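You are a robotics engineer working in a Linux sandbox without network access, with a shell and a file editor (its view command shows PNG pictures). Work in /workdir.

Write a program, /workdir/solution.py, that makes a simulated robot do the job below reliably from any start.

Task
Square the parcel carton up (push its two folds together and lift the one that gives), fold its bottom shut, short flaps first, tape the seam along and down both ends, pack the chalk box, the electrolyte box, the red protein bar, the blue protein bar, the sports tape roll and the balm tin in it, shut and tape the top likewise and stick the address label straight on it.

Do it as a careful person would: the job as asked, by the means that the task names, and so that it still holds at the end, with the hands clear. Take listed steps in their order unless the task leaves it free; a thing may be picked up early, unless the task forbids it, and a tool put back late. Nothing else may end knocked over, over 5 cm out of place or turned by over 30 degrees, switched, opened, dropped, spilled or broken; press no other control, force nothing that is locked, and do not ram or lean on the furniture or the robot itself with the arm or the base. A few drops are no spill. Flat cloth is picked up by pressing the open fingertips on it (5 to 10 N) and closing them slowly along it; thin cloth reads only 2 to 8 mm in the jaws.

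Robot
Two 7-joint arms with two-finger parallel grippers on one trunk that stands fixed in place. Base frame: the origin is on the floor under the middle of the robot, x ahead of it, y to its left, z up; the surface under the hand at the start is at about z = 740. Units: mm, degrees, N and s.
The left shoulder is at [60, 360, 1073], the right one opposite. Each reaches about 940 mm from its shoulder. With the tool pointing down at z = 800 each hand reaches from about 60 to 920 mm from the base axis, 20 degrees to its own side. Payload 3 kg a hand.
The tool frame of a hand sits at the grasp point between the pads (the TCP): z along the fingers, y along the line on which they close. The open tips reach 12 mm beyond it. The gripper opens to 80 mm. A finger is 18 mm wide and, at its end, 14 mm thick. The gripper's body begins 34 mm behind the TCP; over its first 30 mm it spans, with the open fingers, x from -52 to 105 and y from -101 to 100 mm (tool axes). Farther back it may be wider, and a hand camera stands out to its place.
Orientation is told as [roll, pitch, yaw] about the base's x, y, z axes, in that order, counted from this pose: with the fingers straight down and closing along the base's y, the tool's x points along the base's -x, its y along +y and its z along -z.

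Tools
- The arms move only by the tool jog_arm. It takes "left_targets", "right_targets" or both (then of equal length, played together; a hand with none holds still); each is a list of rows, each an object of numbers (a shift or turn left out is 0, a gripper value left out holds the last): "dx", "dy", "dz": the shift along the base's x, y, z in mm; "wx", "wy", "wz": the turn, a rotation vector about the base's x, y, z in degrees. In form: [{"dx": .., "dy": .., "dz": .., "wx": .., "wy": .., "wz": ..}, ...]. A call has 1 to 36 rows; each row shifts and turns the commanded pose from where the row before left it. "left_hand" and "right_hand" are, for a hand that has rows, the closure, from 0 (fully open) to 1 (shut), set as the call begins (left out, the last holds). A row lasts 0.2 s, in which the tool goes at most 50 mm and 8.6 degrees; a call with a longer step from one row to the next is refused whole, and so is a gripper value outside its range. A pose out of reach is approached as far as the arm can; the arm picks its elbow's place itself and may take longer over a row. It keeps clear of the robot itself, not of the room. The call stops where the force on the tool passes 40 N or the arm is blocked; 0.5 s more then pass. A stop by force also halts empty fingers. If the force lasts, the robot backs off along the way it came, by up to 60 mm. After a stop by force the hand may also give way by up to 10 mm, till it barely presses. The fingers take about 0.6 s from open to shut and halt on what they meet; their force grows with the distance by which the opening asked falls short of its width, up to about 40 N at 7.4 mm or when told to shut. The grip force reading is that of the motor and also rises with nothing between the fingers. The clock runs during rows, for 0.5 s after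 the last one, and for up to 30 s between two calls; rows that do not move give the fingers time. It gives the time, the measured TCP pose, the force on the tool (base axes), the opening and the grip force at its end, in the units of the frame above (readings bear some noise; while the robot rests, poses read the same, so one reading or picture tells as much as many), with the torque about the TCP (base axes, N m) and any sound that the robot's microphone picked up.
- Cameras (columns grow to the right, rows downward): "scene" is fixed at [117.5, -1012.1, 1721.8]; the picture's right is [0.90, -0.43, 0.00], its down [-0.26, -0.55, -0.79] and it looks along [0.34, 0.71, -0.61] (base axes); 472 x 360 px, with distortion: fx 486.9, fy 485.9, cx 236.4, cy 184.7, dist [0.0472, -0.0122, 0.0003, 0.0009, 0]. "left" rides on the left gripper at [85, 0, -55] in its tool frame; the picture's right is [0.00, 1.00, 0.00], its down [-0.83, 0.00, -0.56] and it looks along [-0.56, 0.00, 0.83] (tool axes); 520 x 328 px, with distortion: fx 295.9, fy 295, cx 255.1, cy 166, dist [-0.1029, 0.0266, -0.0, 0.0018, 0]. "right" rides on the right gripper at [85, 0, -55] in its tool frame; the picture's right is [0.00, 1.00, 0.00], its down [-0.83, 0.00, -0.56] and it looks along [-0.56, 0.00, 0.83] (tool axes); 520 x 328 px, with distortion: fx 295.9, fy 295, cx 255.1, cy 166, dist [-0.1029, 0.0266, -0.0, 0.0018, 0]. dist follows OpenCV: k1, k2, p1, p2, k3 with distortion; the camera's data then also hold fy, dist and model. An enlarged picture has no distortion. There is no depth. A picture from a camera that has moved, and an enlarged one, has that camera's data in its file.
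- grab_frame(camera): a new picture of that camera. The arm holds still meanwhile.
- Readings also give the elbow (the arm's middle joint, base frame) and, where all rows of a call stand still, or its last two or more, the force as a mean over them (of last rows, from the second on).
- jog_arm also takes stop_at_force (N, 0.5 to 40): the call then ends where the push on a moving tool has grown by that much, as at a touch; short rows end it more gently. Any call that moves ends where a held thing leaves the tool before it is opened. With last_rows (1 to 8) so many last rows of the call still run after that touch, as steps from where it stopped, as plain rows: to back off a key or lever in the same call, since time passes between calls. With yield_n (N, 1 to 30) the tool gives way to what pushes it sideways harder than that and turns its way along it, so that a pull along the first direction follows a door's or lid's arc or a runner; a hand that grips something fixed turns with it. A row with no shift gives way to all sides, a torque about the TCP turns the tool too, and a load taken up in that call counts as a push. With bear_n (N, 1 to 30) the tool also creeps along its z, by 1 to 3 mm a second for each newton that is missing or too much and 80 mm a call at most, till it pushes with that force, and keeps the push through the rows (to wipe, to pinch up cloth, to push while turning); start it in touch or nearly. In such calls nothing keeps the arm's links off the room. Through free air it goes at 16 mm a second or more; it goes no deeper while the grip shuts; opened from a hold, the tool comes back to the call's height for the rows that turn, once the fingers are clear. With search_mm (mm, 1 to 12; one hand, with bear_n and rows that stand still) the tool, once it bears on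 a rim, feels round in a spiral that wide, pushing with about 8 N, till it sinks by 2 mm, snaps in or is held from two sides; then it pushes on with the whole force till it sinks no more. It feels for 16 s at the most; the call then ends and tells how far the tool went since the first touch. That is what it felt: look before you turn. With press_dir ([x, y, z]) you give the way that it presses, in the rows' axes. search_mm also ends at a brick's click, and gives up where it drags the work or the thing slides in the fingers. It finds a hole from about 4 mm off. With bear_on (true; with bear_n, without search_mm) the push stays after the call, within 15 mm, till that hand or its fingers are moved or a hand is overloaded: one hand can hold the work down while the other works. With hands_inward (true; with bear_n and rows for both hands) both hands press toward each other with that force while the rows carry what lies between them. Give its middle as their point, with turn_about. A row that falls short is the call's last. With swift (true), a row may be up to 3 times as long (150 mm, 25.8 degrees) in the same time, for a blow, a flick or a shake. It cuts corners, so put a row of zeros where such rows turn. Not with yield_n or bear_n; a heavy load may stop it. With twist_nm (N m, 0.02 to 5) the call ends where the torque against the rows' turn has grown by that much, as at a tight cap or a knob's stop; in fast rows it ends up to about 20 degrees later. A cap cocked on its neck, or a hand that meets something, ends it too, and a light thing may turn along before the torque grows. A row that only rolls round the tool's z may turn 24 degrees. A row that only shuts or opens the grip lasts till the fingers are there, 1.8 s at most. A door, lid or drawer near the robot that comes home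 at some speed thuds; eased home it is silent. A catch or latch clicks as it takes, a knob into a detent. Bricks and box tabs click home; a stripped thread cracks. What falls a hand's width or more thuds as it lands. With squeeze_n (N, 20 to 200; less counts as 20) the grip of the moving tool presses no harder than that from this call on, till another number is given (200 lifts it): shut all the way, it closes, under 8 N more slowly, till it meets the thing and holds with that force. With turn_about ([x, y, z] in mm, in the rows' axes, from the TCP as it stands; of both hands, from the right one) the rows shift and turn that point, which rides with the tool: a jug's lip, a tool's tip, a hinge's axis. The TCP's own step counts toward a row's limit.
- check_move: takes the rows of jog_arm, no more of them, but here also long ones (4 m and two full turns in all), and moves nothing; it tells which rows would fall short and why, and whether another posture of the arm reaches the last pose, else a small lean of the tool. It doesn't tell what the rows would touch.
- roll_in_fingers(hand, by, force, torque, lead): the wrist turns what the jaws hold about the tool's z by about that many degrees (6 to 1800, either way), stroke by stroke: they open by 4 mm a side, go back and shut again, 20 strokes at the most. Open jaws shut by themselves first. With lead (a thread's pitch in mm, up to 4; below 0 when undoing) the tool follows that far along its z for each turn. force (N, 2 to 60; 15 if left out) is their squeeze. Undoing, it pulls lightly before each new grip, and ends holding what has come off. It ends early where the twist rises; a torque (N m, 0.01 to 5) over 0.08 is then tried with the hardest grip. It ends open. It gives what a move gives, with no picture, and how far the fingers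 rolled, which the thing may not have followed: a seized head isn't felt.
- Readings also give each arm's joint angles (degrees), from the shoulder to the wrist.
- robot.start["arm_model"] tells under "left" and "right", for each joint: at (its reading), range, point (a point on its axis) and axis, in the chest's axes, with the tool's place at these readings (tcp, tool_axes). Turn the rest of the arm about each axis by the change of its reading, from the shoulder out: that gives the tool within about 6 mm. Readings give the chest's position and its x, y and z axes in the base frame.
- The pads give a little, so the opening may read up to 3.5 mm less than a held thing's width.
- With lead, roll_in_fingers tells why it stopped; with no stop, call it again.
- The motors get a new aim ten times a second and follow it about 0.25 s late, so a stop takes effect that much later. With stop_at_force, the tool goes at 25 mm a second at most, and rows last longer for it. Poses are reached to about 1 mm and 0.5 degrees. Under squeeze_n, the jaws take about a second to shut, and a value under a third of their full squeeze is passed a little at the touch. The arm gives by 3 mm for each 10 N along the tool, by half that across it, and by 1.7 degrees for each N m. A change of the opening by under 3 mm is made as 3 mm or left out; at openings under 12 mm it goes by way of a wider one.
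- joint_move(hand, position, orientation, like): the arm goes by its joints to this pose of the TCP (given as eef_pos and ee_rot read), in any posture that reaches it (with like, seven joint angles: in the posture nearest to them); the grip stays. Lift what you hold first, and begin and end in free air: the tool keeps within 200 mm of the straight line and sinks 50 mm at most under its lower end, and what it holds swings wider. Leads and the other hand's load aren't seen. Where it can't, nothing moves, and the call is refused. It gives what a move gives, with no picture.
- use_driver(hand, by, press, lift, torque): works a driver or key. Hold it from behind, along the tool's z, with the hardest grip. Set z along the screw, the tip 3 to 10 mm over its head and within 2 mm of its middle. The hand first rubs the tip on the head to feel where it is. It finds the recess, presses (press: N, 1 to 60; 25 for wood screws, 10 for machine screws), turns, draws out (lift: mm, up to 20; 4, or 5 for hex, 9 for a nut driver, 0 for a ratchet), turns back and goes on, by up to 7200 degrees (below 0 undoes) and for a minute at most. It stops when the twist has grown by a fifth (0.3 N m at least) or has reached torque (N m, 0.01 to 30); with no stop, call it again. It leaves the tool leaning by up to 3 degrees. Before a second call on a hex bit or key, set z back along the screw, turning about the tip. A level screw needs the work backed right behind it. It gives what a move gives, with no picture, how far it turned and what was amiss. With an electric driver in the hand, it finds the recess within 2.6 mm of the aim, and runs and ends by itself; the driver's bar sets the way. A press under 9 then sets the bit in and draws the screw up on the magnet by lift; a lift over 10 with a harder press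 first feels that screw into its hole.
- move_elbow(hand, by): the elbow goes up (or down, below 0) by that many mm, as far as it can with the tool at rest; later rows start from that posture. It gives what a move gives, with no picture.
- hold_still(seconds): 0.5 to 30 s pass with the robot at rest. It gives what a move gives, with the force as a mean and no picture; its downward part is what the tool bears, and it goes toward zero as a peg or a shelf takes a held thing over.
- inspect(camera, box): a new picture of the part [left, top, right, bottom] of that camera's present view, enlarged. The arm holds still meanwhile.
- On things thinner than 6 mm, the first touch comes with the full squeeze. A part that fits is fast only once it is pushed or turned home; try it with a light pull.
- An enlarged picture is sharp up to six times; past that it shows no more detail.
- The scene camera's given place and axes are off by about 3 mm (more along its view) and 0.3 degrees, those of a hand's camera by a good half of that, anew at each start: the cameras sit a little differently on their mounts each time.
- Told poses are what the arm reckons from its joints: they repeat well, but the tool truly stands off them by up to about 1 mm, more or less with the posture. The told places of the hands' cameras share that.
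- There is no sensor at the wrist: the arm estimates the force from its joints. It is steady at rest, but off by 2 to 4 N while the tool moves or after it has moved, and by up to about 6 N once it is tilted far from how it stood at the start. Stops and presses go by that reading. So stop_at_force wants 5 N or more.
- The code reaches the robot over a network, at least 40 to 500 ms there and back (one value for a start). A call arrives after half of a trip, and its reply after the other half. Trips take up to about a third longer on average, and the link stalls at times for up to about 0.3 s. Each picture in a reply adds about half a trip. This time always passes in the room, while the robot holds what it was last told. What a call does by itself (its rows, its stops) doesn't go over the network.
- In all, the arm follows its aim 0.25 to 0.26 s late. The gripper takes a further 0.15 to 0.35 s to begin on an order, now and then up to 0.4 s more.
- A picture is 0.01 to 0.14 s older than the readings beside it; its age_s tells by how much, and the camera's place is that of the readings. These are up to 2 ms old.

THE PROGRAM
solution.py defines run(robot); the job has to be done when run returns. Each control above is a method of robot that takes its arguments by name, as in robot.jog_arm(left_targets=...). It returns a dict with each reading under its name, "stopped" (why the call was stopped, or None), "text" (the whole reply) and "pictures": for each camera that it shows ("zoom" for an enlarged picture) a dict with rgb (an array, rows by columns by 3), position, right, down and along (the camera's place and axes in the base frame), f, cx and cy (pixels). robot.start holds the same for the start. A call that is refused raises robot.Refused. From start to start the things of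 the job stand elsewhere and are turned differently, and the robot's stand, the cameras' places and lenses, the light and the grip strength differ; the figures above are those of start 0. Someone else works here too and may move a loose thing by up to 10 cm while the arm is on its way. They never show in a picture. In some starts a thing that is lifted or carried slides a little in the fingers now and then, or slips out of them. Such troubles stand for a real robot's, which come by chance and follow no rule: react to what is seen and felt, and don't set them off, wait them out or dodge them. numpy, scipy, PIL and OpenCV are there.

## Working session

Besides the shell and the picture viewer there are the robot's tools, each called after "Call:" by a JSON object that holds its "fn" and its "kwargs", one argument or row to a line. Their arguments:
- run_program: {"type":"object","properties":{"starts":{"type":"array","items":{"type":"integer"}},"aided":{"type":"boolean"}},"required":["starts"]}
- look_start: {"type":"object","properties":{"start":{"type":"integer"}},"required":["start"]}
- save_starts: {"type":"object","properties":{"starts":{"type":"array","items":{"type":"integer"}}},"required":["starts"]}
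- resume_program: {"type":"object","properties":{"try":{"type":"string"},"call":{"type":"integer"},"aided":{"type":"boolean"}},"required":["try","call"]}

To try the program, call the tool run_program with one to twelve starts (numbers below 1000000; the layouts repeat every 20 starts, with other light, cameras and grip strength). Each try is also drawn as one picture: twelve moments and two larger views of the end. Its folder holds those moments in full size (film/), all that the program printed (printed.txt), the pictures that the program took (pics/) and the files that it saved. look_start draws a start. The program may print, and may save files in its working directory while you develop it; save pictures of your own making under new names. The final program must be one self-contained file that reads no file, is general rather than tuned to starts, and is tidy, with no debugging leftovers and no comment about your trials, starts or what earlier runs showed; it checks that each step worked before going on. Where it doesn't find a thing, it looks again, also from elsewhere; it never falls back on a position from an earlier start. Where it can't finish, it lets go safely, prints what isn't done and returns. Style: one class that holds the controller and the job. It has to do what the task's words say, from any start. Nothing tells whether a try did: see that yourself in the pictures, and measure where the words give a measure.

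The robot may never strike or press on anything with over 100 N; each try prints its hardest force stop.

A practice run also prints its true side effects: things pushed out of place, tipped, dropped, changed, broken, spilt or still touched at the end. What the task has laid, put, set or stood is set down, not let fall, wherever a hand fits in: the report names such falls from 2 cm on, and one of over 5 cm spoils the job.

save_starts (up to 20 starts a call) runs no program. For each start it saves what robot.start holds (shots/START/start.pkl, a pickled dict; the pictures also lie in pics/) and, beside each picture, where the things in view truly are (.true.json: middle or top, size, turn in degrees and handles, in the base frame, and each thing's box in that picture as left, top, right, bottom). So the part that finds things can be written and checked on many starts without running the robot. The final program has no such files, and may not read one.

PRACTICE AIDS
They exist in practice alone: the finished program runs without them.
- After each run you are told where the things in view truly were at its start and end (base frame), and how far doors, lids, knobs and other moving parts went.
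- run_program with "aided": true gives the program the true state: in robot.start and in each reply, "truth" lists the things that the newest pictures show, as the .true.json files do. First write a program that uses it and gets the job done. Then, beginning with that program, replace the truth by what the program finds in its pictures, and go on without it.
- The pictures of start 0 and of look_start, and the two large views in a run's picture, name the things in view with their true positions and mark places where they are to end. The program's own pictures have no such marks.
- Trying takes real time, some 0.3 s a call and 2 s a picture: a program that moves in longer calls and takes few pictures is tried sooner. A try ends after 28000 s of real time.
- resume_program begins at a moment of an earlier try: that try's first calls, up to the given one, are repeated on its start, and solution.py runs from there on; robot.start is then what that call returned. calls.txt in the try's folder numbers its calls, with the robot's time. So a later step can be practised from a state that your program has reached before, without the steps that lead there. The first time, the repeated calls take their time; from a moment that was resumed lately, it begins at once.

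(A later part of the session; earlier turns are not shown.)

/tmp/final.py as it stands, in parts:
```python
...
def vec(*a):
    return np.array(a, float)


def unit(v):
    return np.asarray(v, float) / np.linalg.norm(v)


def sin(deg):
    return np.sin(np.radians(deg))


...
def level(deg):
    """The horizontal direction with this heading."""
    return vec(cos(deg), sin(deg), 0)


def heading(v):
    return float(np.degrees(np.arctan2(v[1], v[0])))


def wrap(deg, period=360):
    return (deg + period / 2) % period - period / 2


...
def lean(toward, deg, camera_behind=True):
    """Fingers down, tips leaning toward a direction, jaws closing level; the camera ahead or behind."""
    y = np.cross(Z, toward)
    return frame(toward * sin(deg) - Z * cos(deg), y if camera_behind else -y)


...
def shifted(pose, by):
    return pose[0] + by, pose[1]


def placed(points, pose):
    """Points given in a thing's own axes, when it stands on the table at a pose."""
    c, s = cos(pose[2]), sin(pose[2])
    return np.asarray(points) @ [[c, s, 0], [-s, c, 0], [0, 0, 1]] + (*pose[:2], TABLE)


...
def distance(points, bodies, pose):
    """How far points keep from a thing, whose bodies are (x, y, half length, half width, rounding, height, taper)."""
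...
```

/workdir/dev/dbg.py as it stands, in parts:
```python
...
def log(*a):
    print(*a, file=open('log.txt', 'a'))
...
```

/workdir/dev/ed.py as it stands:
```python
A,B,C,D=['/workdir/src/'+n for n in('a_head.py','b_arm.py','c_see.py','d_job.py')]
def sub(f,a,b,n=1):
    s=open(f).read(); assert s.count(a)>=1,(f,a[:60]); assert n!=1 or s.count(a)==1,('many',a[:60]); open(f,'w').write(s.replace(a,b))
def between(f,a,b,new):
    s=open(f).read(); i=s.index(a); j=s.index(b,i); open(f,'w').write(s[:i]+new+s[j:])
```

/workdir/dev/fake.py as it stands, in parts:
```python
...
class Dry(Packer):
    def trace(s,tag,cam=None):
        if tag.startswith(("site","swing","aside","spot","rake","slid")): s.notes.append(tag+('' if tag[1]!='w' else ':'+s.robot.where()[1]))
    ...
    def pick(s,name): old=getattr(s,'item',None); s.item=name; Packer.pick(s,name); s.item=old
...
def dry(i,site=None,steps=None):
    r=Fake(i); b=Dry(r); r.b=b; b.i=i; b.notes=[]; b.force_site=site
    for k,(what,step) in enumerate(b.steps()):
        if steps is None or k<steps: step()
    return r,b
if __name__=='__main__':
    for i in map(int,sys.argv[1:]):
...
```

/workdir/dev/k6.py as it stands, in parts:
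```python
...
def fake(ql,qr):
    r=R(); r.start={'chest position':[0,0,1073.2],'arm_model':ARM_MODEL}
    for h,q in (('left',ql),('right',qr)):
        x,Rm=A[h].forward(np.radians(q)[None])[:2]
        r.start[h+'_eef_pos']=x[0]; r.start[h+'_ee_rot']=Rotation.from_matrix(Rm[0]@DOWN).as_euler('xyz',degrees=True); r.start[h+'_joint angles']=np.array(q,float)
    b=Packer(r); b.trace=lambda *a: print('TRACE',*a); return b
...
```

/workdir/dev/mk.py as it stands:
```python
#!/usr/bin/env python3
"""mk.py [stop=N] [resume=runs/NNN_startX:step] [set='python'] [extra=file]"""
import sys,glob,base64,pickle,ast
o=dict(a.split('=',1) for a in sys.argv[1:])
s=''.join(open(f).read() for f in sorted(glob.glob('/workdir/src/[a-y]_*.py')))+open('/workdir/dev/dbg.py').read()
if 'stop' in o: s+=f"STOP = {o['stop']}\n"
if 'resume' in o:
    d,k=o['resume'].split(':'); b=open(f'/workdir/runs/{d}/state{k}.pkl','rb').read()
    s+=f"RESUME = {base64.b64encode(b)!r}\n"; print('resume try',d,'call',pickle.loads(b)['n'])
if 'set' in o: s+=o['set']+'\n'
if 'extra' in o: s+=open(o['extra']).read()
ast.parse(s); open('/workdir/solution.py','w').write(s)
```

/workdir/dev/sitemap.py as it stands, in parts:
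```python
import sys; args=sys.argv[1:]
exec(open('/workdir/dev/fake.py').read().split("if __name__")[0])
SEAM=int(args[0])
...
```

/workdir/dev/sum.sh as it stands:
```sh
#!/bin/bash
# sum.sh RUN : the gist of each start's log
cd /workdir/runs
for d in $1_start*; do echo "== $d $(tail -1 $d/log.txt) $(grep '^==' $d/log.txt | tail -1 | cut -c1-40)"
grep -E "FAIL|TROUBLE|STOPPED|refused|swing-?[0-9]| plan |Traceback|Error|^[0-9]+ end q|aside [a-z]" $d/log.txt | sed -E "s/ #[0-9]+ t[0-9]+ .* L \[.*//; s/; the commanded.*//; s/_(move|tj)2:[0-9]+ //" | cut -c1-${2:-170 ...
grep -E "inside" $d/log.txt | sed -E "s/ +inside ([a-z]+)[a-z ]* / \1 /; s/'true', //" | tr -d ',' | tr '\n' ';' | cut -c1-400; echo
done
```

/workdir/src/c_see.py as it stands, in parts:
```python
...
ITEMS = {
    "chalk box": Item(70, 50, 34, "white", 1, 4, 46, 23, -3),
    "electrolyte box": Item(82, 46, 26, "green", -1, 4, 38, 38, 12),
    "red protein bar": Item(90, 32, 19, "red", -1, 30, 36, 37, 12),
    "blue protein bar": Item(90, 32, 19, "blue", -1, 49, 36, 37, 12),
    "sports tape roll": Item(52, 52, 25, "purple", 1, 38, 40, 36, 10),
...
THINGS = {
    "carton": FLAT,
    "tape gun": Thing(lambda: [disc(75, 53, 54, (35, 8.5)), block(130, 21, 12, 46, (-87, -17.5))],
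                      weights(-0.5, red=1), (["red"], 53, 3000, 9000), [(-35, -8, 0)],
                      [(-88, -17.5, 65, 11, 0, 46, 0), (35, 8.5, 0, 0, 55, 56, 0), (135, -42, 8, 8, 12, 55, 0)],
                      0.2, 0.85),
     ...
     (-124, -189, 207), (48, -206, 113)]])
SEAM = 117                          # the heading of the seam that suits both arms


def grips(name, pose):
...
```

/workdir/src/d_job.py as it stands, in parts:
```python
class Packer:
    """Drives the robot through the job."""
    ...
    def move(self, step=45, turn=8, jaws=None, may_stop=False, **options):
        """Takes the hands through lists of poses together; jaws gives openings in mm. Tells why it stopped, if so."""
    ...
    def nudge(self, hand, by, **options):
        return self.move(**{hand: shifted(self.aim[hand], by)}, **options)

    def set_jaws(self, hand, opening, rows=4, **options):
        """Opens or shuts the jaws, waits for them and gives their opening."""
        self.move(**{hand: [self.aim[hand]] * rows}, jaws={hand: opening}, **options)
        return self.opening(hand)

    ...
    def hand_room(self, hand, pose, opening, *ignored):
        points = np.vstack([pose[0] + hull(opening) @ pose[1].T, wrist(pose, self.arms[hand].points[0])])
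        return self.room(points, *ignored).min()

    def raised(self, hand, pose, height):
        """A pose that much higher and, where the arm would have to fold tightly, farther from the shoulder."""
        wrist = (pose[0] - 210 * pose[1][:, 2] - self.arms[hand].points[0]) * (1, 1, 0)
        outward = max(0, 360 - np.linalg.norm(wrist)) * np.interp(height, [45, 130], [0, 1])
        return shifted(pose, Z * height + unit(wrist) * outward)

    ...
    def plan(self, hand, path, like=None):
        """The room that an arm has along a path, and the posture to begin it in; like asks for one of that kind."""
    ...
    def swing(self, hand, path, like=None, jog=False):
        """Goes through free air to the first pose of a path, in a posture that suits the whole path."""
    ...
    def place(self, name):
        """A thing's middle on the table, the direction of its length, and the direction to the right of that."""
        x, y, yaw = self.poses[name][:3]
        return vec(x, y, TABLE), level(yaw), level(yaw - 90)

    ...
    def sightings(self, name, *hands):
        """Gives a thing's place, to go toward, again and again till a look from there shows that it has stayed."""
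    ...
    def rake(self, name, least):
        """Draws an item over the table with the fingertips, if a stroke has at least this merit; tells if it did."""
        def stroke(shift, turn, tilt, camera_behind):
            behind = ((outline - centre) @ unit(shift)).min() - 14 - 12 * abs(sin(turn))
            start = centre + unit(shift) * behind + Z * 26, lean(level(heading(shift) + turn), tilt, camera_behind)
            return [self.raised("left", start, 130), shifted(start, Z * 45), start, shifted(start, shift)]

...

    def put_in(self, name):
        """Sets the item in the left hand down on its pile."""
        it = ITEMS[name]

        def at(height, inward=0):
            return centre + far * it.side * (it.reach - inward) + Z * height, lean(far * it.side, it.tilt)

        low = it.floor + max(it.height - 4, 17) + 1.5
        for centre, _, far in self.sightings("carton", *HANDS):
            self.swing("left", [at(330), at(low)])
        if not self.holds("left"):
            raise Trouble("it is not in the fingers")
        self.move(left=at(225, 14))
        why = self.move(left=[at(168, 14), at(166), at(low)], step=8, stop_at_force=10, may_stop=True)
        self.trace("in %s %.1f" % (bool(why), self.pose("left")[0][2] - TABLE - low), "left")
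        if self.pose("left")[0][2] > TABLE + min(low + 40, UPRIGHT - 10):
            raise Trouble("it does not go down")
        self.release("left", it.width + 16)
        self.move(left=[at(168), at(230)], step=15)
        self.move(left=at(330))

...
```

```bash
cd /workdir && cat > /tmp/e4.py <<'EOF'
exec(open('/workdir/dev/ed.py').read())
between(D,'''        def stroke(shift, turn''','''    def put_in''','''        def strokes(shift):
            """The merit and the poses of a stroke, for each way to hold the hand."""
            goal = (centre + shift)[:2]
            access = min(self.access(name, vec(*goal, yaw)) for yaw in (self.poses[name][2], heading(shift) + 90))
            lane = min(self.room(outline + np.linspace(0.3, 1, 5)[:, None, None] * shift, name).min(),
                       (goal - self.corners[0]).min() - 45, (self.corners[1] - goal).min() - 45)
            for rank, (turn, tilt, camera_behind) in enumerate(RAKES):
                behind = ((outline - centre) @ unit(shift)).min() - 14 - 12 * abs(sin(turn))
                start = centre + unit(shift) * behind + Z * 26, lean(level(heading(shift) + turn), tilt, camera_behind)
                poses = [self.raised("left", start, 130), shifted(start, Z * 45), start, shifted(start, shift)]
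                room = min(lane, *[self.hand_room("left", pose, 14, name) for pose in poses[2:]])
                yield min(access, 20) + np.interp(room, [-99, 0, 8], [-990, 0, 16]) - rank - 0.03 * np.linalg.norm(shift), poses

        self.set_jaws("left", 14)
        shifts = [level(a) * d for a in range(0, 360, 15) for d in range(40, 181, 20)]
        for centre, _, _ in self.sightings(name, "left"):
            outline = placed(np.vstack([THINGS[name].shape()[0] * (k, 1, 1) for k in (0, 0.5, 1)]), self.poses[name])
            best = sorted((stroke for shift in shifts for stroke in strokes(shift)), key=lambda stroke: stroke[0])[-32:]
            merit, way = max(best, key=lambda stroke: stroke[0] + 3 * min(10, self.plan("left", stroke[1])[0]))
            if merit < least:
                return False
            self.swing("left", way)
        shift = way[3][0] - way[2][0]
        self.trace("rake %s merit %d plan %d lean %d cam %d" % (shift.round(), merit, self.plan("left", way)[0], wrap(heading(way[2][1][:, 2]) - heading(shift)), 100 * way[2][1][2, 0]), None)
        self.move(left=way[1], stop_at_force=14)
        self.move(left=way[2], step=8, stop_at_force=12)
        self.move(left=way[3], step=8, stop_at_force=12, may_stop=True)
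        self.nudge("left", Z * 60 - unit(shift) * 8, step=20)
        self.move(left=self.raised("left", self.aim["left"], 130))
        self.poses[name] = self.poses[name] + shift
        return True

''')
sub(D,'''                room = min(lane, *[self.hand_room("left", pose, 14, name) for pose in poses[2:]])
                yield min(access, 20) + np.interp(room, [-99, 0, 8], [-990, 0, 16]) - rank - 0.03 * np.linalg.norm(shift), poses
''','''                room = min(8, lane, *[self.hand_room("left", pose, 14, name) for pose in poses[2:]])
                yield min(access, 20) + min(2 * room, 10 * room) - rank - 0.03 * np.linalg.norm(shift), poses
''')
sub(C,'''SEAM = 117                          # the heading of the seam that suits both arms
''','''SEAM = 117                          # the heading of the seam that suits both arms
RAKES = [(180, 30, False), (180, 22, True), (90, 22, True), (-90, 22, True)]    # leans, from a stroke's heading
''')
EOF
python3 /tmp/e4.py; cat > dev/t_near.py <<'EOF'
"""t_near.py layout n : items at random poses near the open carton; dry pick"""
import sys; sys.argv,args=sys.argv[:1],sys.argv[1:]
exec(open('/workdir/dev/fake.py').read().split("if __name__")[0])
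import copy
i=int(args[0]); r0,b0=dry(i,steps=8); rng=np.random.default_rng(i)
for k in range(int(args[1])):
    r,b=copy.copy(r0),copy.copy(b0); r.q,r.P,r.o,r.low=dict(r0.q),dict(r0.P),dict(r0.o),{}; r.b=b; b.robot=r; b.notes=[]
    for a in ('poses','things','aim','loads'): setattr(b,a,dict(getattr(b0,a)))
    name=list(ITEMS)[rng.integers(0,6)]
    for n in list(ITEMS)[:list(ITEMS).index(name)]: del b.poses[n]
    while True:
        p=vec(rng.uniform(300,850),rng.uniform(-150,300),rng.uniform(0,180))
        g=distance(placed(THINGS[name].shape()[0],p),b.things['carton'].bodies,b.poses['carton']).min()
        if 3<g<70 and b.room(placed(THINGS[name].shape()[0],p),name).min()>3 and p[0]>b.corners[0,0]+20 and (p-b.site)@level(SEAM)>-40: break
    b.poses[name]=p; c,s,far=b.place('carton'); a0=b.access(name,p); t0=time.time()
    try: b.pick(name); res='ok'
    except Trouble as e: res='TROUBLE '+str(e)
    bad=[f'{w}.{n.split()[0] if "/" not in n else n}={v:.0f}' for (w,h,n),v in r.low.items() if v<(3 if n=='JOINT' else 0) and n!=name]
    print(name.split()[0],'s%d f%d yaw%d gap%d acc%d'%((p-c)@s,(p-c)@far,wrap(p[2]-SEAM,180),g,a0),res,*[n.replace('  0.]',']') for n in b.notes],*bad,'cpu%d'%(time.time()-t0),flush=True)
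EOF
export OMP_NUM_THREADS=1; (python3 dev/t_near.py 2 14 > /tmp/n1.txt 2>&1 & python3 dev/t_near.py 19 14 > /tmp/n2.txt 2>&1; wait); cat /tmp/n1.txt /tmp/n2.txt | tr -s ' ' | cut -c1-250
```

```text
balm s149 f132 yaw-83 gap24 acc12 ok cpu0
electrolyte s188 f119 yaw-43 gap27 acc20 ok cpu0
sports s218 f84 yaw84 gap69 acc26 ok cpu0
balm s128 f137 yaw43 gap23 acc6 ok cpu0
sports s35 f122 yaw47 gap7 acc-8 ok pick.carton/arm=-10 cpu8
electrolyte s-15 f185 yaw-67 gap50 acc-14 TROUBLE the hand has no room at the electrolyte box cpu4
blue s238 f6 yaw33 gap69 acc39 ok cpu0
red s180 f51 yaw-54 gap18 acc-9 ok rake [35. 20.] merit 27 plan 19 lean -90 cam -37 cpu8
chalk s67 f169 yaw47 gap38 acc-11 ok spot 65 30 rake [-113. 113. ] merit 24 plan 9 lean 90 cam -37 cpu15
red s48 f155 yaw-3 gap48 acc-37 ok rake [-127. 127. ] merit -5 plan 6 lean 90 cam -37 rake.carton/arm=-3 cpu8
sports s10 f132 yaw-66 gap18 acc-8 ok pick.carton/arm=-11 cpu8
red s111 f123 yaw5 gap24 acc-39 TROUBLE the hand has no room at the red protein bar spot 65 30 cpu10
sports s71 f177 yaw7 gap62 acc-3 ok rake [-85. 85. ] merit 30 plan 10 lean 90 cam -37 cpu16
sports s215 f84 yaw82 gap66 acc31 ok cpu0
blue s189 f75 yaw23 gap19 acc9 ok cpu0
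red s18 f-135 yaw30 gap10 acc-50 ok rake [-20. 35. ] merit -20 plan 39 lean -90 cam -37 rake [ 47. -174. ] merit -4 plan 18 lean 90 cam -37 rake [-28. -28. ] merit 33 plan 23 lean -180 cam -37 look_round.JOINT=-13 cpu26
sports s-19 f-163 yaw31 gap49 acc35 ok cpu0
blue s233 f-6 yaw-37 gap64 acc33 ok cpu0
red s209 f-78 yaw53 gap47 acc26 ok cpu0
blue s135 f150 yaw84 gap16 acc-11 ok rake [-174. 47. ] merit 28 plan 30 lean 90 cam -37 cpu8
chalk s43 f-167 yaw25 gap41 acc-16 ok rake [ 47. -174. ] merit 28 plan 22 lean 90 cam -37 look_round.JOINT=-12 cpu9
sports s0 f-179 yaw11 gap64 acc48 ok cpu0
blue s157 f-75 yaw79 gap10 acc-17 ok rake [ 90. 156. ] merit 27 plan 19 lean -90 cam -37 cpu8
red s168 f7 yaw-61 gap9 acc-47 ok rake [121. 70. ] merit 28 plan 20 lean -90 cam -37 cpu8
electrolyte s213 f-46 yaw-40 gap44 acc11 ok cpu0
red s186 f-28 yaw-7 gap16 acc18 ok cpu0
balm s-27 f-126 yaw77 gap11 acc-4 ok cpu8
balm s37 f159 yaw82 gap45 acc-6 ok pick.carton/arm=-10 cpu8
```

```bash
cd /workdir && cat > dev/e_reseat.py <<'EOF'

def _rng(self, k): return np.random.default_rng(int(self.robot.start['pictures']['left']['f'] * 10) + 1000 * k)
def _astray(name, k):
    plain = getattr(Packer, name)
    def step(self):
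        global SEAM
        rng = _rng(self, k); site = self.site
        if rng.random() < .4:
            SEAM = 117 + rng.choice([-9, 9]); self.site = site + vec(rng.uniform(0, 25), rng.uniform(-5, 25), 0); log('ASTRAY', SEAM, (self.site - site).round())
        try: plain(self)
        finally: SEAM = 117; self.site = site
    setattr(Packer, name, step)
_astray('square_up', 1); _astray('turn_over', 2)
_ps = Packer.press_shut
def _press(self, top):
    rng = _rng(self, top)
    if rng.random() < .25 and getattr(self, 'botched', 0) != top:
        self.botched = top; off = rng.choice([-16, 16]); self.poses['carton'][:2] += off * self.place('carton')[2][:2]; log('ASTRAY press', off)
    _ps(self, top)
Packer.press_shut = _press
EOF
sed -i 's/FAIL|TROUBLE|/ASTRAY|reseated|again|FAIL|TROUBLE|/' dev/sum.sh
export OMP_NUM_THREADS=1; python3 dev/fake.py 6 9 11 > /tmp/f1.txt 2>&1 & python3 dev/fake.py 7 13 16 19 > /tmp/f2.txt 2>&1; wait; cat /tmp/f1.txt /tmp/f2.txt | grep -oE "^[0-9]+ |rake[ .][^r]*(merit[^r]*)?|Error.*|Trouble.*" | tr '\n' ' ' | tr -s ' '; python3 dev/mk.py set='MAXT=8' extra=dev/e_reseat.py
```

```text
6 rake [104. -60. 0.] merit 32 plan 8 lean -180 cam 50 t1139 calls 511 cpu28 rake.l.JOINT=8 rake.l. 9 rake [21. 77. 0.] merit 30 plan 35 lean -89 cam -37 spot 62 30 aside chalk box [640. 340. 108.] spot 45 30 spot 65 30 rake [104. 60. 0.] merit 32 plan 6 lean -180 cam 49 slid t1237 calls 577 cpu43 rake.l.JOINT=7 rake.l.chalk=-22 rake.l. 11 rake [-39. -10. 0.] merit 34 plan 39 lean -180 cam 50 spot 30 30 aside blue p rake.l.blue=-8 stand_up.l.ARMS=-0 tape. 7 rake [116. -31. 0.] merit 32 plan 6 lean -180 cam 49 slid t1161 calls 520 cpu27 rake.l.JOINT=6 rake.l. 13 rake [100. 0. 0.] merit 33 plan 10 lean -180 cam 49 t1183 calls 550 cpu38 rake.l.balm=-11 16 rake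 [ 39. -10. 0.] merit 34 plan 12 lean -180 cam 49 rake [60. 0. 0.] merit 34 plan 11 lean -180 cam 49 t1145 calls 526 cpu34 rake.l.chalk=-20 rake.l. 19 rake [80. 0. 0.] merit 33 plan 13 lean -180 cam 49 t1092 calls 489 cpu30 rake.l.spo 
```

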